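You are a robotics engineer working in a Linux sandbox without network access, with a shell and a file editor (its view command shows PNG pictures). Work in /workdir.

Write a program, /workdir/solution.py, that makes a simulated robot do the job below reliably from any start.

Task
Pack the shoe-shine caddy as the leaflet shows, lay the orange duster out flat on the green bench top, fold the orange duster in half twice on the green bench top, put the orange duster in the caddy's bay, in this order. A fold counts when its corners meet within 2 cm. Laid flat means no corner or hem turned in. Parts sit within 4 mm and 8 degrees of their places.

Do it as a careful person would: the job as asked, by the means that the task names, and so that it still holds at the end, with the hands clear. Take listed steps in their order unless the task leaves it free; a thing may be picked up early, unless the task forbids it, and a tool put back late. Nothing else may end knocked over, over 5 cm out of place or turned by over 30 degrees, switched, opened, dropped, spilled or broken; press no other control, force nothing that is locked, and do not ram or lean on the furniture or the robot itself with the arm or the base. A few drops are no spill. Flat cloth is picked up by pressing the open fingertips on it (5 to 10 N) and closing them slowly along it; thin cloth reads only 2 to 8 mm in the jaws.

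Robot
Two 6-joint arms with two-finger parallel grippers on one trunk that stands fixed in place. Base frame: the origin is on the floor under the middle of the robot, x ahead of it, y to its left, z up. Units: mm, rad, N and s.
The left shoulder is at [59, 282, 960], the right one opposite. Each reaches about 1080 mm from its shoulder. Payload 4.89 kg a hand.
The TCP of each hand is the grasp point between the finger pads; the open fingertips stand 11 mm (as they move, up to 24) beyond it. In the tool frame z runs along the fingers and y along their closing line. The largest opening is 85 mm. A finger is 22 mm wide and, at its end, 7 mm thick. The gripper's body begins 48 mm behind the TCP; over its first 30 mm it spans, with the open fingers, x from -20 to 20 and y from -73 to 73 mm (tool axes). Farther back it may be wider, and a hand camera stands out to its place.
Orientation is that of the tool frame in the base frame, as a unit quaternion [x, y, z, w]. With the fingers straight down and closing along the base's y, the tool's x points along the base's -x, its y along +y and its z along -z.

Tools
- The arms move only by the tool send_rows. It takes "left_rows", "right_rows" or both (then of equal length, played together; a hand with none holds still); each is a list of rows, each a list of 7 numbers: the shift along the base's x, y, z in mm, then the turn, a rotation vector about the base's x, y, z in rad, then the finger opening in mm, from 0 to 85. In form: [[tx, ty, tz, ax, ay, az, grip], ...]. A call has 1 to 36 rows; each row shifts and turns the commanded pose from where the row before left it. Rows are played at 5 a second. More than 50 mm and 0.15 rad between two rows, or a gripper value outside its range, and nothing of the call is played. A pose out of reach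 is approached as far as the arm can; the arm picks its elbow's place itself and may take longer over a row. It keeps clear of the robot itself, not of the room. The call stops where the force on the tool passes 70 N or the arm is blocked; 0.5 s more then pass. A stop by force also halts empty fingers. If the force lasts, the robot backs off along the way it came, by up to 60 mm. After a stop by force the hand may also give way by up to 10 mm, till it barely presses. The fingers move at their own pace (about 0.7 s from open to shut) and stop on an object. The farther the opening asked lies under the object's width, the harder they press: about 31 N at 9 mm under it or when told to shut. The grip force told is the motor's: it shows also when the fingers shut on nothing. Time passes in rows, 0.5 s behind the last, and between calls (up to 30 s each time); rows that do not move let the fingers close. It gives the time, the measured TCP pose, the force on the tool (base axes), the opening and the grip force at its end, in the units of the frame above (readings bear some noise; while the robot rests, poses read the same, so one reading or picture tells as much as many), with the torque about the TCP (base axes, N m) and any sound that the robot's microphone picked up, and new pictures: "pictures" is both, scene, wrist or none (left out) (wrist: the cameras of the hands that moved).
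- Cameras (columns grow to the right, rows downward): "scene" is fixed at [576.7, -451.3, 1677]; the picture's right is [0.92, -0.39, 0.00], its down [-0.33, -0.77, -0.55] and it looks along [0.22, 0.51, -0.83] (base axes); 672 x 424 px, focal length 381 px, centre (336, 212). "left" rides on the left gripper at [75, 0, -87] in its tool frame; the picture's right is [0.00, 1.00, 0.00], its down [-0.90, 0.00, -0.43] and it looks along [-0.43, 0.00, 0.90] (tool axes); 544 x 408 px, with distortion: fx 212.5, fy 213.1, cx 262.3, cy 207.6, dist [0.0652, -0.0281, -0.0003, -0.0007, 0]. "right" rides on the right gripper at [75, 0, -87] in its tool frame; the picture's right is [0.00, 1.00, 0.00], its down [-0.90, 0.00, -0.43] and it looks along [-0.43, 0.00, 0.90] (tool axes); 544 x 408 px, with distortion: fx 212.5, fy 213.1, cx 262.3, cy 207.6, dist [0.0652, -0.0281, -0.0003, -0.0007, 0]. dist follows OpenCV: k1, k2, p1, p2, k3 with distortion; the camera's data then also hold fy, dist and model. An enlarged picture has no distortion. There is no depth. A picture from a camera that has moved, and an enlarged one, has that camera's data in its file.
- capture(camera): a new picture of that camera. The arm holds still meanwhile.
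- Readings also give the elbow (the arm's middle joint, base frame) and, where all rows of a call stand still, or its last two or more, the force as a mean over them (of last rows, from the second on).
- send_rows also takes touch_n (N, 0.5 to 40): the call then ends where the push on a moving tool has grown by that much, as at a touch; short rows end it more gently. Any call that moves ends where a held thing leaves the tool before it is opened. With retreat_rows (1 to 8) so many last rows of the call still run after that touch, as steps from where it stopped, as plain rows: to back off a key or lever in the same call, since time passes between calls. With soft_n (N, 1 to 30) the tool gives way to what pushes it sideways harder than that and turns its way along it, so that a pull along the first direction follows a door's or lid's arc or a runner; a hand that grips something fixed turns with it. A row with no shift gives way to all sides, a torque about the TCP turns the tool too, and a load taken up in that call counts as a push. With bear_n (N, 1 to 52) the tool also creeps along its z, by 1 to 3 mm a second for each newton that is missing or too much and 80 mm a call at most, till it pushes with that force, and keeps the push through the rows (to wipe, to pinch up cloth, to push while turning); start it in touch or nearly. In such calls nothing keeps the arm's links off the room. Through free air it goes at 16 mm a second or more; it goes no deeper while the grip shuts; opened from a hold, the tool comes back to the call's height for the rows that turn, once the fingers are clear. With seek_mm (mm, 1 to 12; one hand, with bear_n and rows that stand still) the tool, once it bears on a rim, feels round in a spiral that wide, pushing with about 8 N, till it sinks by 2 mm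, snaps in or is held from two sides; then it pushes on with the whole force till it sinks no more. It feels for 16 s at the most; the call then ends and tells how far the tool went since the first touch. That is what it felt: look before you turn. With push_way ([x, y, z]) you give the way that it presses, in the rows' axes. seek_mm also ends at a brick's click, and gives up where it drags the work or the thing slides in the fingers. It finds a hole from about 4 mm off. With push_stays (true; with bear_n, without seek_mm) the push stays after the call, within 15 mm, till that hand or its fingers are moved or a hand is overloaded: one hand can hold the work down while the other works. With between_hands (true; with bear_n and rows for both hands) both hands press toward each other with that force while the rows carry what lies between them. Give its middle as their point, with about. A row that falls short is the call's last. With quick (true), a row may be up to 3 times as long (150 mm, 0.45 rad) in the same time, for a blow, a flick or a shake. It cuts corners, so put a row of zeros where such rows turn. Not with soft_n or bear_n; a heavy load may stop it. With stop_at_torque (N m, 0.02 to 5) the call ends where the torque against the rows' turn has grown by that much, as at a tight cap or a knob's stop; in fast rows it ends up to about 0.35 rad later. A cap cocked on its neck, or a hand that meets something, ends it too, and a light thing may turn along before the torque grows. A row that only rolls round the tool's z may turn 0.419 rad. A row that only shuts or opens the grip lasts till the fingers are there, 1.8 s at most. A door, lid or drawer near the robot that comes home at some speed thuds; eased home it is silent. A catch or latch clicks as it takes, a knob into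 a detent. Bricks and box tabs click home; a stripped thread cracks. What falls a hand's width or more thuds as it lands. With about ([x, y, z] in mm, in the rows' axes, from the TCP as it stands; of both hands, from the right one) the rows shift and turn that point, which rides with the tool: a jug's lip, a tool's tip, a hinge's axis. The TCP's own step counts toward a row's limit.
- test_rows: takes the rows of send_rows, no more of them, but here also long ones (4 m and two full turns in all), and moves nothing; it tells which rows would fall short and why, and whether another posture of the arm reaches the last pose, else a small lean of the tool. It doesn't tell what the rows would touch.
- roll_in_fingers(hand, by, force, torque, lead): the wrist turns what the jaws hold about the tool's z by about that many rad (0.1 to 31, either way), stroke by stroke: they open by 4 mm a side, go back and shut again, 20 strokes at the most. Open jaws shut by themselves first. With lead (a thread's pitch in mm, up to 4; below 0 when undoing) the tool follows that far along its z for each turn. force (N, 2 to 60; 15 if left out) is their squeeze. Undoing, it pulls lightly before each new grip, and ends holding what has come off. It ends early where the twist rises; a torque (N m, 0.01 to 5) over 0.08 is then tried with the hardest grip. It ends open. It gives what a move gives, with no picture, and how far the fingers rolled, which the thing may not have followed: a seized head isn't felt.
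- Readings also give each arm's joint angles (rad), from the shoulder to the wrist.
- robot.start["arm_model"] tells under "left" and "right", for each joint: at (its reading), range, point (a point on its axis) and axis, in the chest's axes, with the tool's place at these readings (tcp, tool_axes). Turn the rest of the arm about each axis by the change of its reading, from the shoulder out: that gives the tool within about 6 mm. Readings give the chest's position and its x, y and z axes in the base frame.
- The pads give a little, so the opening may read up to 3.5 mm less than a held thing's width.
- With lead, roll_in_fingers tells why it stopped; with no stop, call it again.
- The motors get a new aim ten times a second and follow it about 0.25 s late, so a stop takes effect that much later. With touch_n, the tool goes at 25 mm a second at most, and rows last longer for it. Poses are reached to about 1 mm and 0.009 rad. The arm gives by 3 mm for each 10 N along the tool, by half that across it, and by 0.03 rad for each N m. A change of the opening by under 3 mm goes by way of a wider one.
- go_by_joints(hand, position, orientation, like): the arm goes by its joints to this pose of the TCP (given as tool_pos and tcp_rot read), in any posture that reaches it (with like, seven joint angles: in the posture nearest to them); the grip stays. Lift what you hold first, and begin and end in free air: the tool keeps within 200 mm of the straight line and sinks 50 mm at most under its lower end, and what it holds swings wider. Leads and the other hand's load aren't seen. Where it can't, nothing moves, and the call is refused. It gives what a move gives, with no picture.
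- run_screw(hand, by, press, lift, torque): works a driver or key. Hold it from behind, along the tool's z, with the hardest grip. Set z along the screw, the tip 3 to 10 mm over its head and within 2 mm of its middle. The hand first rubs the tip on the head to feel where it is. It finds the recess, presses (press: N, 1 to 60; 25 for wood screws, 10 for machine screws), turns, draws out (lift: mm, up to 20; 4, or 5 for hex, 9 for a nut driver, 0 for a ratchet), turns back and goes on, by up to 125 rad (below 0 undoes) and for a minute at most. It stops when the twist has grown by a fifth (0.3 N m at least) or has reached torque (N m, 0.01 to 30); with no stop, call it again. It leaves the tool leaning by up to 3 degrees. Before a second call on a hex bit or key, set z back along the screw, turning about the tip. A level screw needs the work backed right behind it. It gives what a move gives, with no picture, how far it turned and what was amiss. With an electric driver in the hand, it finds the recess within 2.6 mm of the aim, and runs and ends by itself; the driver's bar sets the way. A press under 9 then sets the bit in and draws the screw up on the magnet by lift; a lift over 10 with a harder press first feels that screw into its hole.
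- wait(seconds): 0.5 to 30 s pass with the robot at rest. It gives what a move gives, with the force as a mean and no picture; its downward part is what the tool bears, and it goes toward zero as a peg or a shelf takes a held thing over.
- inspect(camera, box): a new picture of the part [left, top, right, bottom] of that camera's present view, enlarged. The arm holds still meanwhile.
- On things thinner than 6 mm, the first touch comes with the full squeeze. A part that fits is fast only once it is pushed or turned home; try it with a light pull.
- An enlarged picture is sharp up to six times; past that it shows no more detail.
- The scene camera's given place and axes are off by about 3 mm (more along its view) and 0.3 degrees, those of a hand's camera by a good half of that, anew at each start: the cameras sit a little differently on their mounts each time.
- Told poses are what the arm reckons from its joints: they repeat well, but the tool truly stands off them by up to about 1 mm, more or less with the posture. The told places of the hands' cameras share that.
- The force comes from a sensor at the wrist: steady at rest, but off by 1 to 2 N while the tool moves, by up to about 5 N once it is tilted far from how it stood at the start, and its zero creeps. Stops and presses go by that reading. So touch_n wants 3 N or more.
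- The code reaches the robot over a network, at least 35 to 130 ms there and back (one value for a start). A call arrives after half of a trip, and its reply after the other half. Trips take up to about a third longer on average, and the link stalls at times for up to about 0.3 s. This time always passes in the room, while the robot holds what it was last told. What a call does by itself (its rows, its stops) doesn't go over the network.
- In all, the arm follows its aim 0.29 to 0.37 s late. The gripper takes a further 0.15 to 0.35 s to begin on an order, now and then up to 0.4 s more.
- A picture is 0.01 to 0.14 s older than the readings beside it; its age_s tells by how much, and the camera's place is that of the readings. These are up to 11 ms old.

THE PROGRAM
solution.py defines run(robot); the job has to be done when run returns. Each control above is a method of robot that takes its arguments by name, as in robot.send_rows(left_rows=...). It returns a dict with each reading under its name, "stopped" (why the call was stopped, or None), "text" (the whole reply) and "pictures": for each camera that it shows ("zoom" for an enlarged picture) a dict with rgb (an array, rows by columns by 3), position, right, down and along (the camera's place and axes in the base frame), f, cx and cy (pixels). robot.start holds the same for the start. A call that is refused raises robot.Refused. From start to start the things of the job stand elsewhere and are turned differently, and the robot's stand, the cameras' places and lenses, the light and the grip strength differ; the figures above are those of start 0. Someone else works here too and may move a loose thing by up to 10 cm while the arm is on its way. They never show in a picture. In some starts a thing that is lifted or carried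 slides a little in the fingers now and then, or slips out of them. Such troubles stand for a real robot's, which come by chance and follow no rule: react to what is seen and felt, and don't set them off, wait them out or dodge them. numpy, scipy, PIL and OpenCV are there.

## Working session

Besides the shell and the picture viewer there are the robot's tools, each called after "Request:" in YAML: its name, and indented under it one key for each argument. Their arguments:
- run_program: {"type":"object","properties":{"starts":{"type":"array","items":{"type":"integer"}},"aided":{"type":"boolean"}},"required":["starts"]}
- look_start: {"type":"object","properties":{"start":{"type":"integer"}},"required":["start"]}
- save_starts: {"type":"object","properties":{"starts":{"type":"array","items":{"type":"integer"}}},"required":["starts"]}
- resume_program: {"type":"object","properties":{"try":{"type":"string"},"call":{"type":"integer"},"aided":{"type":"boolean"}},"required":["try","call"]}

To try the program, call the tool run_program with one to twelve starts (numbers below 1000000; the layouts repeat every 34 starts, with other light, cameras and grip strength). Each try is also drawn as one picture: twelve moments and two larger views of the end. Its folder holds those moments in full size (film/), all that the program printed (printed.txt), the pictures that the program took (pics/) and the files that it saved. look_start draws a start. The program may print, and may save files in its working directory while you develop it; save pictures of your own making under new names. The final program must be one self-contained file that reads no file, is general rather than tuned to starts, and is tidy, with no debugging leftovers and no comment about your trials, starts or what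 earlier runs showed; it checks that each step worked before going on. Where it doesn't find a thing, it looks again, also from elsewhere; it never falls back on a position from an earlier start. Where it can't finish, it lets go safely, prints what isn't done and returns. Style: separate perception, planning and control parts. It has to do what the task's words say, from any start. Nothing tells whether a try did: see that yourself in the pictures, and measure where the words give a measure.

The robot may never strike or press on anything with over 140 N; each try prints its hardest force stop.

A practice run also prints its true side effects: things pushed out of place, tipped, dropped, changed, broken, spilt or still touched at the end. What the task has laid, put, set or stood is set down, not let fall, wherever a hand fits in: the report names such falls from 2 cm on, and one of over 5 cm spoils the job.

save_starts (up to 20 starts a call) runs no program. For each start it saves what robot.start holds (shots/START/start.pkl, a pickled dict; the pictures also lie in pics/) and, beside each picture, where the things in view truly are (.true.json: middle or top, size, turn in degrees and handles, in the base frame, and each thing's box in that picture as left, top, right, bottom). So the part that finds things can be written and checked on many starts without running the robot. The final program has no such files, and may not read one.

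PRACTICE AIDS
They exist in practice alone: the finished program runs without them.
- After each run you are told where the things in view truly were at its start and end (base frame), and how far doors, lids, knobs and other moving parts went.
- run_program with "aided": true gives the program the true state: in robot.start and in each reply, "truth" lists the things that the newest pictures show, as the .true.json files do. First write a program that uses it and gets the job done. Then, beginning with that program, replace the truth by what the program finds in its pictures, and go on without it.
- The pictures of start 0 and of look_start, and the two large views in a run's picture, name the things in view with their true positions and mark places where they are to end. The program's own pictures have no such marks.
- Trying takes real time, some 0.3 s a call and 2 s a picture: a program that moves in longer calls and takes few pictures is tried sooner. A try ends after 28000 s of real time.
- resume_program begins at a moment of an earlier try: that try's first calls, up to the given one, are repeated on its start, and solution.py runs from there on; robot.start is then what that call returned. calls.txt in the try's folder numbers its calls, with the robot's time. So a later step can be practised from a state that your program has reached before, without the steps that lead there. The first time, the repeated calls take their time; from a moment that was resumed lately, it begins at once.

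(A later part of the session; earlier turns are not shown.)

```bash
cd /workdir; cat src/c2_things.py; cat src/z_main.py; cat tmp/q2.py; cat exp/mx.py exp/all.py
```

```text
# ======================================================================================
# Perception: the bench, the caddy, the leaflet and the parts
# ======================================================================================

@dataclass(eq=False)
class Part:
    kind: Kind
    colour: str
    frame: np.ndarray = None  # None while it is not known where the part is
    hole: tuple = None
    last: np.ndarray = None  # where it was when it was lost from sight
    relayed: bool = False
    packed: bool = False

    @property
    def name(self):
        return f"{self.colour} {self.kind.name}"

    def lose(self, near):
        self.frame, self.last = None, np.array(near[:2])


@dataclass
class Scene:
    """What is known of the things on the bench."""
    parts: list
    caddy: np.ndarray = None
    bench: np.ndarray = None  # its front right corner
    leaflet: list = field(default_factory=list)

    @property
    def loose(self):
        return [part for part in self.parts if not part.packed]

    @property
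    def packed(self):
        return [part for part in self.parts if part.packed]

    @property
    def missing(self):
        return {part for part in self.loose if part.frame is None}

    def on_bench(self, xy, margin=0.0):
        return np.all((xy > self.bench + margin) & (xy < self.bench + BENCH_SIZE - margin), -1)

    def floor_at(self, xy):
        """The height of what a thing would rest on there: the bay's floor, the block with the holes or the bench."""
        point = into(self.caddy, at(xy, 0))
        return BENCH_Z + sum(piece.high for piece in (BAY, HOLE_BLOCK) if piece.side_distance(point) < 0)

    def side_of(self, xy):
        """1 to the caddy's left, -1 to its right, 0 in line with it."""
        y = into(self.caddy, at(xy, 0))[1]
        return np.sign(y) * (abs(y) > BAY_BLOCK.half_width)

    def seat(self, part):
        """The frame of a part that sits in its hole."""
        return self.caddy @ frame_at(at(part.hole, CADDY_FLOOR), np.pi / 2)

    def frame_of(self, part):
        return self.seat(part) if part.packed else part.frame

    def is_seated(self, part, frame):
        off = np.linalg.inv(self.seat(part)) @ frame
        askew = 0.0 if part.kind.round else abs(wrap(yaw_of(off), np.pi))
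        return np.linalg.norm(out_of(off, part.kind.middle) - part.kind.middle) < 4.5 and max(tilt_of(off), askew) < 0.1

    def things(self, but=None):
        """What stands on the bench, as frames with prisms."""
        things = list(self.leaflet)
        if self.caddy is not None:
            things += [(self.caddy, piece) for piece in (HOLE_BLOCK, BAY, *BAY_WALLS)]
        for part in self.parts:
            if part is not but and self.frame_of(part) is not None:
                things += [(self.frame_of(part), piece) for piece in part.kind.bulk]
        return things

    def room(self):
        """The bench, the walls and the shelf; till the bench is found, as near as they can be."""
        if self.bench is None:
            return [(frame_at(BENCH_Z * UP), BENCH_TOP), (frame_at((FAR, -495, BENCH_Z)), WALL_SHELF)]
        return [(frame_at(at(self.bench, BENCH_Z)), piece) for piece in (BENCH_TOP, WALL_SHELF, *WALLS)]


def large_patches(mask, share=1.0):
    """The largest patch of a mask, and those that have such a share of its size."""
    labels, _ = ndimage.label(mask)
    sizes = np.bincount(labels[mask], minlength=1)
    return mask & (sizes[labels] >= share * sizes.max())


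def green_area(sights, grid):
    """The part of the bench that the sights show, with all that stands on it."""
    maps = [colour_map([sight], grid.points(BENCH_Z), "green") for sight in sights]
    green = large_patches(ndimage.binary_opening(np.fmax.reduce(maps) > 0.6, iterations=2), 0.1)
    area = np.zeros(grid.shape, np.uint8)
    if green.any():
        cv2.fillConvexPoly(area, cv2.convexHull(np.argwhere(green)[:, ::-1].astype(np.int32)), 1)
    return area > 0


def find_bench(sights):
    """The bench's front right corner."""
    grid = Grid((100, -1000), (1500, 1100), 4.0)
    cells = np.argwhere(green_area(sights, grid))
    return grid.place(np.percentile(cells, 0.3, axis=0)) if len(cells) else None


def find_front_edge(sight, scene):
    """The bench's front right corner, its x made exact if the sight shows a stretch of the front edge."""
    grid = Grid(scene.bench - (20, 0), scene.bench + (20, BENCH_SIZE[1]), 1.0)
    green = colour_map([sight], grid.points(BENCH_Z), "green")
    lanes = (green[:8] < 0.5).all(0) & (green[-8:] > 0.5).all(0)
    return grid.place((np.median((green[:, lanes] < 0.5).sum(0)) - 0.5, 0)) if lanes.sum() > 60 else scene.bench


def find_caddy(sight, scene):
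    """The caddy's frame and the share of its outlines that the sight bears out."""
    grid = Grid((100, -800), (1400, 900), 5.0)
    wood, green = (colour_map([sight], grid.points(BENCH_Z + CADDY_TOP), colour) for colour in ("wood", "green"))
    whole = Prism(185, 120, 0, 0)
    score, xy, yaw = search_shape(wood - green, grid, whole, np.arange(0, np.pi, np.pi / 36), green_area([sight], grid))
    if score < 0.85:
        return None, 0.0
    frames = [frame_at(at(xy, BENCH_Z), wrap(yaw + turn)) for turn in (0, np.pi)]
    return fit_caddy(sight, replace(scene, caddy=max(frames, key=partial(dots_shown, sight))), (12.0, 8.0, 5.0, 3.0))


def dots_shown(sight, caddy):
    """How much of the tins' and pots' holes is dark, if the caddy stands so."""
    floors = np.array([Prism.disc(7, 0, 0, hole).rim(CADDY_FLOOR) for hole in (*TIN.holes, *POT.holes)])
    return np.nansum([colour_map([sight], out_of(caddy, floors), colour) for colour in ("black", "brown", "red", "blue")])


def read_dots(sights, scene):
    """Give each part the hole whose floor bears its colour."""
    patch = np.stack(np.indices((5, 5)), -1) * 2.0 - 4.0
    for kind in LEAFLET_ORDER:
        parts = [part for part in scene.parts if part.kind is kind]
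        floors = [out_of(scene.caddy, np.dstack([patch + hole, np.full((5, 5), CADDY_FLOOR)]))
                  for hole in kind.holes]
        votes = [[sum(np.nansum(colour_map([sight], floor, part.colour)) for sight in sights)
                  for floor in floors] for part in parts]
        for i, j in zip(*optimize.linear_sum_assignment(votes, maximize=True)):
            parts[i].hole = kind.holes[j]


def find_leaflet(sight, scene):
    """The leaflet and its stand as obstacles, from the line along which it meets the bench."""
    grid = Grid(scene.bench + 10, scene.bench + BENCH_SIZE - 10, 3.0)
    white = large_patches(ndimage.binary_opening(colour_map([sight], grid.points(BENCH_Z), "cream") > 0.5))
    columns = np.flatnonzero(white.any(0))
    if len(columns) * grid.step < 200:
        return []
    front = grid.place(np.c_[white.argmax(0)[columns], columns])
    foot = max((front[np.abs((front - a) @ left_of(unit(b - a))) < 4]
                for a, b in itertools.combinations(front[::8], 2)), key=len)
    _, way, _ = fit_line(foot)
    half = max(np.ptp(foot @ way) / 2, LEAFLET_WIDTH - np.ptp(foot @ way) / 2) + 3
    frame = frame_at(at((foot[0] + foot[-1]) / 2, BENCH_Z), angle_of(way) - np.pi / 2)
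    return [(frame @ frame_at(turn=(0, LEAFLET_SLOPE, 0)), Prism.box((0, 90), (-half, half), (0, 305))),
            (frame, Prism.box((95, 200), (-half, half), (0, 170)))]


def hole_rims():
    rims = []
    for kind in LEAFLET_ORDER:
        foot = kind.foot
        length, width = foot.half_length + HOLE_PLAY, foot.half_width + HOLE_PLAY
        for hole in kind.holes:
            shape = Prism.disc(width, 0, 0, hole) if kind.round else Prism(width, length, 0, 0, 0, hole)
            rims.append(shape.rim(CADDY_TOP))
    return rims


def fit_caddy(sight, scene, reaches=(4.0, 2.5, 1.5)):
    for part in scene.packed:
        sight.cover(sight.hidden, out_of(scene.seat(part), part.kind.foot.corners))
    values, found = fit_outlines([sight], lambda values, _: nudged(scene.caddy, *values), (8, 8, 0.05),
                                 (HOLE_BLOCK, BAY_BLOCK), hole_rims(), reaches)
    return nudged(scene.caddy, *values), found


def fit_mount(sights, caddy):
    """How a hand's camera truly sits, from several sights of the caddy; also the caddy's frame."""
    def frame_for(values, sight):
        seen = sight.frame @ frame_at(values[3:6], turn=values[6:])
        return sight.frame @ np.linalg.inv(seen) @ nudged(caddy, *values[:3])

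    values, found = fit_outlines(sights, frame_for, (8, 8, 0.05, 2, 2, 3, 0.003, 0.003, 0.003),
                                 (HOLE_BLOCK, BAY_BLOCK), hole_rims(), (6.0, 4.0, 2.5, 1.5, 1.5))
    return frame_at(values[3:6], turn=values[6:]), nudged(caddy, *values[:3]), found


def fit_part(sights, kind, frame):
    values, found = fit_outlines(sights, lambda values, _: nudged(frame, *values),
                                 (6, 6, 1e-4 if kind.round and not tilt_of(frame) else 0.15), kind.pieces)
    return nudged(frame, *values), found


def side_misfits(sights, frame):
    """How ill each colour of dauber fits the side of the dauber at this frame; None where no side shows."""
    points = out_of(frame, np.array([Prism.disc(9.5, 0, 0).rim(z) for z in range(4, 36, 3)]))
    tones = []
    for sight in sights:
        hidden = sight.hidden.copy()
        sight.cover(hidden, out_of(frame, DAUBER.cap.corners))
        tones += list(sight.sample(sight.tones, points)[sight.shows(points, hidden)])
    if len(tones) < 30:
        return None
    return {colour: np.linalg.norm((np.median(tones, 0) - SHADED[colour]) / (0.5, 0.2, 0.2))
            for colour in DAUBER.colours}


def find_parts(sights, scene):
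    """Look for the loose parts whose place is not known, the large ones first."""
    grid = Grid(scene.bench, scene.bench + BENCH_SIZE, 2.0)

    def find_top(kind, colour):
        points = grid.points(BENCH_Z + kind.cap.high)
        low = grid.points(BENCH_Z + 10)
        free = np.all([piece.distance(into(frame, low)) > 6 for frame, piece in scene.things()] + others, 0)
        shown = top_map(sights, points, colour)
        if kind is TIN:
            shown = np.where(np.isnan(shown), shown, ndimage.grey_closing(np.nan_to_num(shown), 5))
        yaws = [0.0] if kind.round else np.arange(0, np.pi, np.pi / 24)
        score, xy, yaw = search_shape(shown, grid, kind.cap, yaws, free)
        if score < 0.55:
            return None
        near = sorted(sights, key=lambda sight: np.linalg.norm(sight.origin[:2] - xy))[:3]
        frame, _ = fit_part(near, kind, frame_at(at(xy, BENCH_Z), yaw))
        others.append(kind.foot.distance(into(frame, low)) > 6)
        return frame

    others = [scene.on_bench(grid.points(0)[..., :2], 8)]
    for kind in (BRUSH, TIN, POT):
        for part in scene.loose:
            if part.kind is kind and part.frame is None:
                part.frame = find_top(kind, part.colour)
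    daubers = [part for part in scene.loose if part.kind is DAUBER and part.frame is None]
    frames = [frame for frame in (find_top(DAUBER, "wood") for _ in daubers) if frame is not None]
    judged = [(frame, misfits) for frame in frames if (misfits := side_misfits(sights, frame))]
    table = np.reshape([[misfits[part.colour] for part in daubers] for _, misfits in judged], (len(judged), len(daubers)))
    for i, j in zip(*optimize.linear_sum_assignment(table)):
        if table[i, j] < min(judged[i][1].values()) + 1.0:
            daubers[j].frame = judged[i][0]


def top_shown(sight, kind, frame):
    """How much of a part's top hides the bench at this frame; None where the sight does not reach it."""
    top = kind.middle if tilt_of(frame) else 2 * kind.middle
    shares = np.array([0.15, 0.4, 0.85])[:, None, None] * (0.6 if tilt_of(frame) else 1.0)
    bare = colour_map([sight], out_of(frame, kind.cap.rim(0) * shares + top), "green")
    return 1 - float(np.nanmean(bare)) if np.isfinite(bare).mean() > 0.6 else None


def fit_held(sight, kind, pose, hold):
    """How a part sits in the jaws now, given as its frame in the tool frame, as hold is."""
    def fit_from(first):
        def slid(values):
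            return frame_at(first + values[:3], turn=(0, values[3], 0)) @ hold

        values, found = fit_outlines([sight], lambda values, _: pose.frame @ slid(values),
                                     (2, 0.4, 1, 0.015), kind.pieces, reaches=(3.0, 2.0, 1.5))
        return slid(values), found - 0.004 * np.linalg.norm(first)

    return max((fit_from(np.array([x, 0.0, 0.0])) for x in (0, -3, 3)), key=lambda fit: fit[1])


# ======================================================================================
# The whole job
# ======================================================================================

def run(robot):
    place = Workplace(robot)
    try:
        place.get_bearings()
        Packer(place).pack()
        Folder(place).finish()
        print("Done: the caddy is packed, and the duster lies folded in its bay.")
    except (Trouble, robot.Refused) as trouble:
        place.let_go()
        undone = [f"packing the {part.name}" for part in place.scene.loose] + ["folding and stowing the duster"]
        print(f"Stopped: {trouble}. Not done: {', '.join(undone)}.")
from s1 import *
def load(r,n):
    d=f'/workdir/runs/111_start{r}'; S={x[0]:x for x in pickle.load(open(d+'/seen.pkl','rb'))}
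    s=start(r%34); return scene_of(r%34),{h:Arm(s,h) for h in HANDS},Duster(S[n][1]),np.array(S[n][2]['own_corners'])
for r,n in ((308,354),(312,296),(309,183),(311,210))[int(sys.argv[1])::2]:
    sc,arms,d,C=load(r,n); t0=time.time()
    loose=unit(C[C[:,2].argmin(),:2]-d.middle); pk=d.as_packet(np.array([turn2(np.pi/4)@-loose,turn2(-np.pi/4)@-loose])); out=f"{r} mid {pk.middle.astype(int)} spine {angle_of(pk.folds[0]):.2f} compact {d.compact}"
    site=find_site(arms,sc,out_of(sc.caddy,(-30,290,0))[:2])
    out+=' top '+''.join('y' if plan_move(arms,sc,site,p) else 'n' for p in top_pinches(sc,d.tip_toward(loose),d.middle)[:3])
    for _ in range(3):
        p=plan_next_push(arms,sc,pk)
        if not p: out+=' NO PUSH'; break
        pk=p.result; out+=f" push {p.turn:.2f} {p.shift.astype(int)} lead {angle_of(pk.folds[0]):.2f}"
        if plan_stow(arms,sc,pk): out+=' stow'; break
    print(out,f'{time.time()-t0:.0f}s',flush=True)
import json
BUDGET=[1500,1750]
def job(place):
    if START%34 in (0,8,14,15,16,18,19): Packer(place).pack(); print('PACKED')
    else:
        T={}
        for c in ('scene','left','right'):
            for s in (START%34,START%34+34):
                for t in json.load(open(f'/workdir/shots/{s}/pics/000_{c}.true.json'))['things']: T[t['name']]=t
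        for p,hole in zip(place.scene.parts,[h for k in LEAFLET_ORDER for h in k.holes]):
            p.hole=hole; t=T.get(p.name)
            if t: p.frame=frame_at((*t['centre'][:2],740),np.radians(t['yaw']))
    while True:
        Folder(place).finish(); print('DONE')
        if START%34 in (0,8,14,15,16,18,19): break
SPY=PLACE=None; STRAY=[]; SEEN=[]; REC=[]; CUR={}; BUDGET=[1500,4200]; VERB=0
np.set_printoptions(precision=1,suppress=True,linewidth=200)
def ints(a): return np.round(a).astype(int).tolist()
def own(): return np.array(SPY.truth['orange duster']['own_corners'])
def which(p):
    d=np.linalg.norm(own()[:,:2]-p[:2],axis=1); return f'{d.argmin()}' if d.min()<22 else '-'
def gaps(way):
    C=own(); pairs=min(([(0,1),(2,3)],[(0,3),(1,2)]),key=lambda ps:sum(np.linalg.norm(C[i]-C[j]) for i,j in ps))
    out=[]
    for i,j in sorted(pairs,key=lambda p:-C[p[0],1]):
        v=(C[i]-C[j])*np.sign(C[i,2]-C[j,2]+1e-3); out.append(ints([v[:2]@way,v[:2]@left_of(way),v[2]]))
    return out
def spreadof(): C=own(); return f'SPREAD {np.linalg.norm(C[:,None]-C,axis=2).max():.0f} xy {np.linalg.norm(C[:,None,:2]-C[:,:2],axis=2).max():.0f}'
def packet(way,spine):
    C=own(); P=(C-C[C[:,2].argmin()])[np.argsort(C[:,2])]; return spreadof(),ints(np.c_[P[:,:2]@way,P[:,:2]@spine,P[:,2]][1:])
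def record(kind,**k):
    t=SPY.truth['orange duster']; REC.append(dict(kind=kind,after=dict(n=SPY.n,C=own(),open=t['lies_open'],top=t['top_z']),**k)); pickle.dump(REC,open('rec.pkl','wb'))
def closeup(F,d,loose,kind):
    tip=d.tip_toward(loose); z=F.scene.floor_at(d.middle); h=F.place.nearer_hand(tip)
    if F.place.go_to_look(h,tip-15*unit(loose),270):
        F.hands.close_up(h,Prism.disc(62,z,z+20,tuple(tip-25*unit(loose))).corners); REC[-1]['close']=dict(n=SPY.n,C=own(),mount=F.hands.mounts[h],z=z); pickle.dump(REC,open('rec.pkl','wb'))
def keep(tag,part,sights,xy):
    sc=PLACE.scene
    STRAY.append(dict(tag=tag,n=SPY.n,name=part.name,xy=xy,truth=SPY.truth.get(part.name),caddy=sc.caddy,bench=sc.bench,leaflet=[(f,(p.half_length,p.half_width,p.low,p.high,p.rounding,p.middle)) for f,p in sc.leaflet],
        parts=[(p.frame,p.hole,p.packed) for p in sc.parts],sights=[{k:v for k,v in s.__dict__.items() if k not in('tones','likeness')} for s in sights])); pickle.dump(STRAY,open('stray.pkl','wb'))
def note(tag,part=None,*a):
    try: note_(tag,part,*a)
    except Exception as e: print('note failed',tag,repr(e))
    if tag in('seen','trip') and (SPY.n>BUDGET[0] or time.time()-SPY.t0>BUDGET[1]): raise KeyError('budget')
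def note_(tag,part=None,*a):
    R=SPY; H=PLACE.hands; t=R.truth.get(part.name) if part else None; head=f"[{R.n} {R.last['clock']:.0f} r{time.time()-R.t0:.0f}] {tag} {part.name if part else ''}"
    if tag=='pick':
        fr,found,st=a; g=st.grasp
        print(head,f"yaw {st.pose.yaw:.2f} open {st.opening} found {found:.2f} moved",fr[:2,3]-part.frame[:2,3],'err',out_of(fr,part.kind.middle)-t['centre'], '' if part.kind.round else f"{np.degrees(wrap(yaw_of(fr)-np.radians(t['yaw']),np.pi)):.1f}")
    elif tag=='gripped': print(head,R.last[a[0]+'_gripper_width'],R.last[a[0]+'_gripper_force'],R.last[a[0]+'_force'])
    elif tag=='held':
        hold,found,st=a; g=st.grasp; pose=H.pose(g.hand); nom=pose.frame@g.hold; now=pose.frame@hold
        print(head,f'found {found:.2f} tip {st.tip:.2f} foot shift',now[:3,3]-nom[:3,3],f'tilt {np.degrees(np.arccos(min(1,now[:3,2]@nom[:3,2]))):.1f}','true',(t['centre']-out_of(nom,g.kind.middle),t['tilt']))
        R.extra.append((R.n,part.name,pose.frame,g.hold,H.mounts[g.hand],H.width(g.hand),t))
    elif tag=='caddy':
        c=R.truth['shoe-shine caddy']; print(head,f'found {a[1]:.2f} moved',a[0][:2,3]-PLACE.scene.caddy[:2,3],'err',a[0][:2,3]-c['centre'][:2],f'yaw {np.degrees(yaw_of(a[0])):.2f}')
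    elif tag in('down','seek','slide'): print(head,H.pose(a[0]).pos-a[1].pos,R.last[a[0]+'_force'],R.last[a[0]+'_ft_torque'],(a[2] or '')[:30])
    elif tag=='surveyed': print(head,[(p.name[:3]+p.name[-3:],None if p.frame is None else np.round(np.linalg.norm(p.frame[:2,3]-R.truth[p.name]['centre'][:2]),1).item()) for p in PLACE.scene.loose if p.frame is None or np.linalg.norm(p.frame[:2,3]-R.truth[p.name]['centre'][:2])>4])
    elif tag=='wide': keep(tag,part,*a); print(head,len(a[0]),'spot err',a[1]-t['centre'][:2],'true z',t['centre'][2],'tilt',t['tilt'])
    elif tag=='cores': pass
    elif tag=='stray':
        sights,xy,fits=a; keep(tag,part,sights,xy)
        print(head,len(sights),'spot err',xy-t['centre'][:2],*[f"| err {out_of(fr,part.kind.middle)-t['centre']} tilt {np.degrees(tilt_of(fr)):.0f} merit {me:.2f} found {fo:.2f}" for fr,me,fo in fits])
    elif tag=='trip':
        p=a[0]; print(head,p and f'{p.pick.grasp.hand} pitch {p.pick.grasp.pitch:.2f} grip {p.pick.grasp.grip:.0f} seats {p.seats} put tilt {tilt_of(p.put.frame):.1f} cost {p.cost:.0f}')
    elif tag=='left':
        c=R.truth['shoe-shine caddy']
        print(head,f'packed {part.packed} found {a[2]:.2f}',a[1][:2,3]-PLACE.scene.seat(part)[:2,3],'true in caddy',turn2(-np.radians(c['yaw']+90))@(np.array(t['centre'][:2])-c['centre'][:2])-part.hole,'foot',t['foot_top_z'][0],'tilt',t['tilt'])
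    elif tag=='seen':
        d=a[0]; t=R.truth['orange duster']; C=own(); SEEN.append((R.n,d.outline,t,H.mounts))
        if d.open: x=f"in {d.turned_in:.0f} true {ints(np.linalg.norm(C-np.roll(C,-1,0),axis=1)-270)} z {ints(C[:,2]-741)}"
        elif min(d.misfit(270,135),d.misfit(135,135))<25: x=f"{ints(np.r_[d.sides,d.diagonals])} box {ints(d.box[0])} top {t['top_z']}"
        else: x=' '.join(f'{which(k.tip)}:{k.score:.1f}' for k in d.corners[:4])
        print(head,f"{d.share:.2f}/{t['lies_open']}",x,'' if d.whole else 'CUT')
    elif tag=='plan': CUR['plan']=' '.join(f"{h[0]}:{which(p.edge)}" for h,p in a[0].pinches.items())
    elif tag=='pinched': print(head,CUR['plan'],*[f"w{H.width(h)} g{H.squeeze(h):.0f}" for h,p in a[0].pinches.items()])
    elif tag=='laid': CUR['w']=H.width(next(iter(a[0].paths))); print(head,CUR['w'])
    elif tag=='flaw': print('    wipe',f"{np.degrees(wrap(angle_of(a[0].way)-a[1].yaw)):.0f}deg",ints([d for _,d in a[0].spots]))
    elif tag=='flat': print('FLAT')
    elif tag=='turned': CUR['spine']=a[1]
    elif tag=='neaten':
        d,way,length,F=a; rims,out=d.lanes(way); curls=[int(d.curl(r,out)) for r in rims]
        if length>200: record('fold1',way=way); print('FOLD1',curls,*gaps(way),ints([d.stagger(way+s*left_of(way)) for s in(-1,1)]),d.is_halved(way,F.slack))
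        else: record('fold2',way=way,spine=CUR['spine']); print('FOLD2',curls if (rims[0]-rims[2])@CUR['spine']<0 else curls[::-1],*packet(way,CUR['spine']),f"st {d.stagger(way-CUR['spine']):.0f}",d.is_quartered(way-CUR['spine'],F.slack))
    elif tag=='pushed':
        d,pk,push=a; spine,way=pk.folds[0],-pk.folds[1]; CUR['way'],CUR['spine']=way,spine; b=PLACE.scene.bench[0]; e=push.result
        print('PUSHED',*packet(way,spine),f'st {d.stagger(way-spine):.0f}',f'turn {push.turn:.2f} by',ints(push.shift),'off',ints(pk.middle-e.middle),f'{wrap(angle_of(spine)-angle_of(e.folds[0])):.2f} over {b-pk.corners[0,0]:.0f} true',ints(b-own()[0,0]),'z',ints(own()[0,2]-741))
    elif tag=='scooped':
        s=a[0]; print('SCOOPED',spreadof(),s.hand[0],f'w{H.width(s.hand)} lean {np.linalg.norm(s.lean):.2f} psi {angle_of(s.lean):.2f} depth',ints((s.point-own()[:,:2])@unit(s.lean)))
    elif tag=='drawn': print('    drawn',spreadof(),H.width(a[0].hand))
    elif tag=='stowed':
        s,path,d,F=a; T=turn2(path[-1].yaw-s.yaw); way,spine=T@CUR['way'],T@CUR['spine']; record('stow',way=way,spine=spine)
        print('STOWED',*packet(way,spine),f'turn {path[-1].yaw-s.yaw:.1f} low {tip_of(path[-1])[2]-752:.0f} wall',ints(BAY.side_distance(into(F.scene.caddy,np.c_[d.outline,0*d.outline[:,0]])).max()),'box',ints(d.box[0]),'mis',int(d.misfit(135,135)),'top',R.truth['orange duster']['top_z'],'skew',ints(np.degrees(wrap(d.yaws[0]-yaw_of(F.scene.caddy),np.pi/2))),f'st {d.stagger(way-spine):.0f}',d.lies_in_bay(F.scene.caddy),d.is_quartered(way-spine,F.slack+1))
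    else: print(head,*a)
def job(place): Packer(place).pack(); print('PACKED'); Folder(place).finish(); print('DONE')
def run(robot):
    global SPY,PLACE
    SPY=R=Spy(robot); PLACE=place=Workplace(R); R.extra=[]; sc=place.scene
    try:
        place.get_bearings(); b=np.array(R.truth['green bench top']['top'][:2])
        print('bench',b,'err',sc.bench-b+[355,695],'caddy err',sc.caddy[:2,3]-b+[135,110],'leaflet',len(sc.leaflet))
        job(place)
    except (Trouble,KeyError) as e: print('GAVE UP',repr(e))
    except Exception:
        import traceback; print(traceback.format_exc())
    finally:
        pickle.dump(R.extra,open('extra.pkl','wb')); pickle.dump(SEEN,open('seen.pkl','wb')); R.save(); print('real',time.time()-R.t0)
```

```bash
cd /workdir; grep -n -B12 -A2 "tilt 7" runs/112_start348/dev.txt | cut -c1-220; echo; grep -h "left .* brush packed" runs/1[01]*/dev.txt | awk '{for(i=1;i<=NF;i++) if($i=="found") print $(i+1), $NF}' | sort | uniq -c | sort -k2 | head -30; echo; grep -h "packed True" runs/*/dev.txt | awk '$NF>3' | cut -c1-200 | tail -20; grep -h "seek .*brush\|slide .*brush" runs/1*/dev.txt | cut -c1-200 | tail -20
```

```text
7-[41 91 r100] caddy brown buffing brush found 0.95 moved [-1.7 -1.2] err [-0.1 -2. ] yaw -0.07
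8-[42 91 r101] held brown buffing brush found 0.93 tip -0.03 foot shift [-0.2 -2.8  1.5] tilt 2.6 true (array([ 0.1, -0.2,  0.9]), 1)
9-[44 96 r105] down brown buffing brush [-0.1 -0.   0.3] [-0.2, 1.2, 2.9] [0.27, 0.02, 0.08] 
10-[47 99 r108] left brown buffing brush packed True found 0.80 [0.1 1.8] true in caddy [0. 1.] foot 752.0 tilt 0
11-[50 107 r114] trip black buffing brush left pitch -0.80 grip 19 seats True put tilt 0.0 cost 16
12-[53 116 r121] pick black buffing brush yaw 1.81 open 52.0 found 0.76 moved [-2.   0.9] err [-0.9 -0.3 -0.5] 0.0
13-[57 123 r126] gripped black buffing brush 30.0 36.9 [-1.3, 0.3, 4.2]
14-[59 127 r131] caddy black buffing brush found 0.89 moved [-0.1  0.5] err [-0.2 -1.5] yaw -0.04
15-[60 127 r131] held black buffing brush found 0.99 tip 0.00 foot shift [-0.4 -0.4  0. ] tilt 0.1 true (array([-0.1, -0.6,  0.9]), 0)
16-[62 132 r137] down black buffing brush [0.5 0.1 9.3] [-1.2, 0.1, 3.5] [0.42, -0.08, 0.18] stopped in row 7 (left hand): 
17-      call 63 send_rows the left tool went since the first touch: [-2.2, 1.1, -7.2]|stopped in row 
18-[63 144 r153] seek black buffing brush [-1.7  1.6  1.2] [-0.3, 0.3, 5.4] [0.42, 0.02, 0.08] 
19:[66 147 r157] left black buffing brush packed True found 0.54 [-1.7 -0.5] true in caddy [ 0. -2.] foot 752.0 tilt 7
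20-[69 156 r167] trip blue cream pot left pitch 0.00 grip 33 seats True put tilt 0.0 cost 2
21-[72 167 r174] pick blue cream pot yaw -1.05 open 58.0 found 0.80 moved [-1.6  2. ] err [-0.4  1.1  0.2] 

      1 0.54 7
      1 0.59 0
      1 0.67 0
      1 0.68 0
      1 0.71 0
      1 0.74 0
      1 0.75 0
      1 0.78 0
      1 0.80 0
      2 0.81 0
      2 0.83 0
      1 0.85 0

[66 147 r157] left black buffing brush packed True found 0.54 [-1.7 -0.5] true in caddy [ 0. -2.] foot 752.0 tilt 7
[63 144 r153] seek black buffing brush [-1.7  1.6  1.2] [-0.3, 0.3, 5.4] [0.42, 0.02, 0.08] 
[44 99 r117] seek black buffing brush [-1.2 -0.7 -4.4] [-1.2, -1.0, 1.2] [0.06, -0.11, -0.06] 
[45 97 r106] seek black buffing brush [-1.7  1.7  8.4] [-0.8, 0.7, 5.3] [-0.2, 0.13, -0.04] 
[46 99 r109] slide black buffing brush [-1.   3.4  8.1] [-0.4, -1.7, 4.8] [-0.12, 0.08, 0.0] 
[47 101 r112] slide black buffing brush [-1.6  0.4  8.2] [0.5, 1.5, 4.4] [-0.12, 0.14, -0.02] 
```

```bash
cd /workdir; grep -n -B8 -A3 "no way to the bay" runs/112_start341/dev.txt | cut -c1-220; cat src/h_work.py | sed -n 1,200p
```

```text
27-FOLD1 [0, 0, 0] [-2, 8, 3] [0, 2, 4] [11, 5] True
28-[158 382 r759] pinched  l:- w4.0 g28
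29-[159 387 r784] laid  4.0
30-[163 393 r798] seen  0.26/0.27 [131, 136, 133, 136, 191, 188] box [145, 140] top 767.0 
31-FOLD2 [89, 0, 7] SPREAD 134 xy 133 [[-6, 1, 3], [-105, 74, 13], [6, 11, 13]] st 17 False
32-[179 421 r867] seen  0.26/0.28 [140, 133, 134, 129, 191, 188] box [145, 141] top 759.0 
33-FOLD2 [0, 0, 0] SPREAD 15 xy 15 [[-4, -1, 2], [4, 12, 4], [-3, 8, 6]] st 17 True
34-[182 426 r872] caddy  found 0.96 moved [0.  0.6] err [-0.6  1.2] yaw 0.10
35:duster: there is no way to the bay; looking again
36-[186 433 r878] seen  0.27/0.28 [141, 135, 136, 132, 194, 191] box [147, 143] top 759.0 
37-[192 445 r908] pinched  l:- w1.9 g22
38-[193 447 r913] weighed  [-0.5 -0.1 -0.1]


class Workplace:
    """Leads the hands round the things on the bench and keeps the scene up to date."""

    FREE_OF_FINGERS = (100, 0, 425, 243)
    # Two rounds of spots to look at, in the caddy's frame.
    SURVEY = (((-110, -260), (-110, -430), (70, -430), (220, -370), (90, -240)),
              ((0, -330), (-100, 0), (120, 0), (300, -250), (-100, 260), (150, 260)))

    def __init__(self, robot):
        self.hands = Hands(robot)
        self.arms = self.hands.arms
        self.scene = Scene([Part(kind, colour) for kind in LEAFLET_ORDER for colour in kind.colours])
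        self.chance = np.random.default_rng(0)

    def obstacles(self, hand, but=None):
        """What a hand has to keep clear of once the other one is parked."""
        return obstacles_for(self.arms, self.scene, hand, but)

    def follow(self, paths, **options):
        """Go through poses in free air."""
        stop = self.hands.move(paths, **options)
        if stop or any(np.linalg.norm(self.hands.pose(hand).pos - way[-1].pos) > 14 for hand, way in paths.items()):
            raise Trouble(stop or "a hand fell short of its goal")

    def lead(self, hand, goal, opening):
        """Take an empty hand to a pose, round the other one as it stands."""
        arm, start = self.arms[hand], self.hands.pose(hand)
        if np.linalg.norm(start.pos - goal.pos) < 3 and start.turn_to(goal) < 0.03:
            return
        obstacles = obstacles_for(self.arms, self.scene, hand, other_at=self.hands.pose(other(hand)))
        way = plan_way(arm, start, goal, max(opening, self.hands.width(hand)), obstacles)
        if way is None:
            raise NoWay(f"no clear way for the {hand} hand")
        self.follow({hand: way}, opening={hand: opening}, rest=1)

    def park(self, hand):
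        self.lead(hand, parked_pose(self.arms[hand], self.scene), 85.0)

    def travel(self, hand, goal, opening=85.0):
        """Take an empty hand to a pose, the other one out of its way."""
        self.park(other(hand))
        self.lead(hand, goal, opening)

    def bring(self, goals, opening):
        """Take one empty hand or both to their poses."""
        starts = {hand: self.hands.pose(hand) for hand in goals}
        if all(np.linalg.norm((starts[hand].pos - goal.pos)[:2]) < 110 for hand, goal in goals.items()) and len(goals) > 1:
            paths = {hand: [starts[hand].toward(goal, share) for share in (0.25, 0.5, 0.75, 1)] for hand, goal in goals.items()}
            if paths_are_clear(self.arms, self.scene, paths, 85):
                self.follow({hand: [goal] for hand, goal in goals.items()}, opening=dict.fromkeys(goals, opening))
                return
        first, *second = sorted(goals, key=lambda hand: np.linalg.norm(self.hands.pose(hand).pos - goals[hand].pos))
        self.travel(first, goals[first], opening)
        for hand in second:
            self.lead(hand, goals[hand], opening)

    def rise(self, hand, by):
        """Draw a hand straight up, and toward its shoulder where it could not reach otherwise."""
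        arm, pose = self.arms[hand], self.hands.pose(hand)
        inward = at(unit((arm.base - pose.pos)[:2]), 0)
        ways = [[pose.moved(30 * UP), pose.moved(by * UP + back * inward)] for back in (0, 15, -15, 40)]
        self.hands.move({hand: next((way for way in ways if arm.reaches(way[-1])), ways[0][:1])}, step=25)

    def let_go(self):
        """Lower whatever a hand still holds till it touches, open the jaws, and lift the hands off the work."""
        hands = self.hands
        for hand in HANDS:
            if hands.holds(hand):
                hands.work_jaws({hand: [0, 0]})
            if hands.holds(hand):
                hands.move({hand: [hands.pose(hand).at_height(BENCH_Z + 25)]}, step=10, touch_n=4)
                hands.work_jaws({hand: [min(hands.width(hand) + 12, 85)] * 2})
            if hands.pose(hand).pos[2] < BENCH_Z + 140:
                self.rise(hand, 90)

    def go_to_look(self, hand, target, distance, turn=0.0):
        """Bring a hand's camera over a point; tells whether the arm can do that."""
        poses = look_poses(self.arms[hand], at(target, BENCH_Z), distance, self.obstacles(hand), turn)
        for pose in itertools.islice(poses, 0, 7, 3):
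            try:
                self.travel(hand, pose)
                return True
            except NoWay:
                continue
        return False

    def look(self, hand, target, distance, turn=0.0):
        """Sights from over a point: one, or none where the arm can't get there."""
        return [self.hands.sight(hand, self.FREE_OF_FINGERS)] if self.go_to_look(hand, target, distance, turn) else []

    def nearer_hand(self, xy):
        return min(HANDS, key=lambda hand: np.linalg.norm(self.arms[hand].base[:2] - xy[:2]) + 120 * (hand == "left"))

    def get_bearings(self):
        """Find the caddy, the bench and the leaflet from high above, and learn how the cameras sit."""
        scene, sights, best = self.scene, [], 0.65
        for target in ((540, -80), (720, -120), (450, -130), (600, 100), (850, 0)):
            if best < 0.8 and self.go_to_look("right", target, 560, turn=-0.4):
                sights.append(self.hands.sight("right"))
                caddy, found = find_caddy(sights[-1], scene)
                if found > best:
                    scene.caddy, best = caddy, found
        if scene.caddy is None:
            raise Trouble("the caddy is not to be seen")
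        for spot in ((170, 0, 0), (-100, -330, 0)):
            scene.bench = find_bench(sights)
            if self.go_to_look("right", out_of(scene.caddy, spot), 520, turn=-0.3):
                sights.append(self.hands.sight("right"))
        scene.bench = find_bench(sights)
        scene.leaflet = min(filter(None, (find_leaflet(sight, scene) for sight in sights)),
                            key=lambda pieces: pieces[0][1].half_width, default=[])
        for hand in HANDS:
            self.calibrate(hand)

    def calibrate(self, hand):
        """Learn how a hand's camera sits by looking at the caddy from several sides."""
        target = out_of(self.scene.caddy, (60, 0, 0))
        for _ in range(2):
            sights = [sight for distance, turn in ((260, -1.9), (400, 0.0), (260, 1.4))
                      for sight in self.look(hand, target, distance, turn)]
            mount, caddy, found = fit_mount(sights, self.scene.caddy)
            if len(sights) > 1 and found > 0.6:
                self.hands.mounts[hand], self.scene.caddy = mount, caddy
                return
            self.refind_caddy(hand)
        raise Trouble(f"the {hand} camera can't make out the caddy")

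    def refind_caddy(self, hand):
        for distance, turn in ((480, 0.0), (560, 0.8)):
            if self.go_to_look(hand, out_of(self.scene.caddy, (-60, 0, 0)), distance, turn):
                caddy, found = find_caddy(self.hands.sight(hand), self.scene)
                if found > 0.65:
                    self.scene.caddy = caddy
                    return
        raise Trouble("the caddy is lost from sight")

    def check_caddy(self, hand):
        """Make sure that the caddy stands where it did, else find it anew."""
        for sight in self.look(hand, self.scene.caddy[:2, 3], 420):
            caddy, found = fit_caddy(sight, self.scene)
            note("caddy", None, caddy, found)
            if found > 0.6:
                self.scene.caddy = caddy
                return
        self.refind_caddy(hand)

    def check_parts(self, sight):
        """Forget the places of loose parts that the sight shows not to be there."""
        for part in self.scene.loose:
            shown = None if part.frame is None else top_shown(sight, part.kind, part.frame)
            if shown is not None and shown < 0.75:
                part.lose(part.frame[:2, 3])

    def spots_round(self, hand, xy):
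        """Three spots round a point, from over which it shows from different sides; other ones each time."""
        outward = angle_of(xy - self.arms[hand].base[:2]) + self.chance.uniform(-0.4, 0.4)
        return xy + np.array([(20, 135), (-110, 0), (20, -135)]) @ turn2(outward).T

    def search(self, part, spots):
        """Look for a part that may lie anyhow, round one spot after the other."""
        tried = []
        for spot in spots:
            hand = self.nearer_hand(spot)
            sights = [sight for target in self.spots_round(hand, spot) for sight in self.look(hand, target, 420)]
            note("wide", part, sights, spot)
            for xy in stray_spots(sights, self.scene, part, spot):
                if part.frame is None and all(np.linalg.norm(xy - before) > 25 for before in tried):
                    tried.append(xy)
                    part.frame = find_stray(self.look_closely(xy), self.scene, part, xy)
            if part.frame is not None:
                return

    def look_closely(self, xy):
        hand, box = self.nearer_hand(xy), Prism.disc(65, BENCH_Z, BENCH_Z + 80, tuple(xy)).corners
        return [self.hands.close_up(hand, box) for target in self.spots_round(hand, xy) if self.go_to_look(hand, target, 300)]

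    def survey(self):
        """Search the bench for the upright parts whose place is not known, beside the caddy first."""
        scene, sights = self.scene, []
        for spots in self.SURVEY:
            for spot in spots:
                sights += self.look("right" if spot[1] <= 0 else "left", out_of(scene.caddy, at(spot, 0)), 400)
            for sight in sights:
                self.check_parts(sight)
            find_parts(sights, scene)
            if not scene.missing:
                return
```

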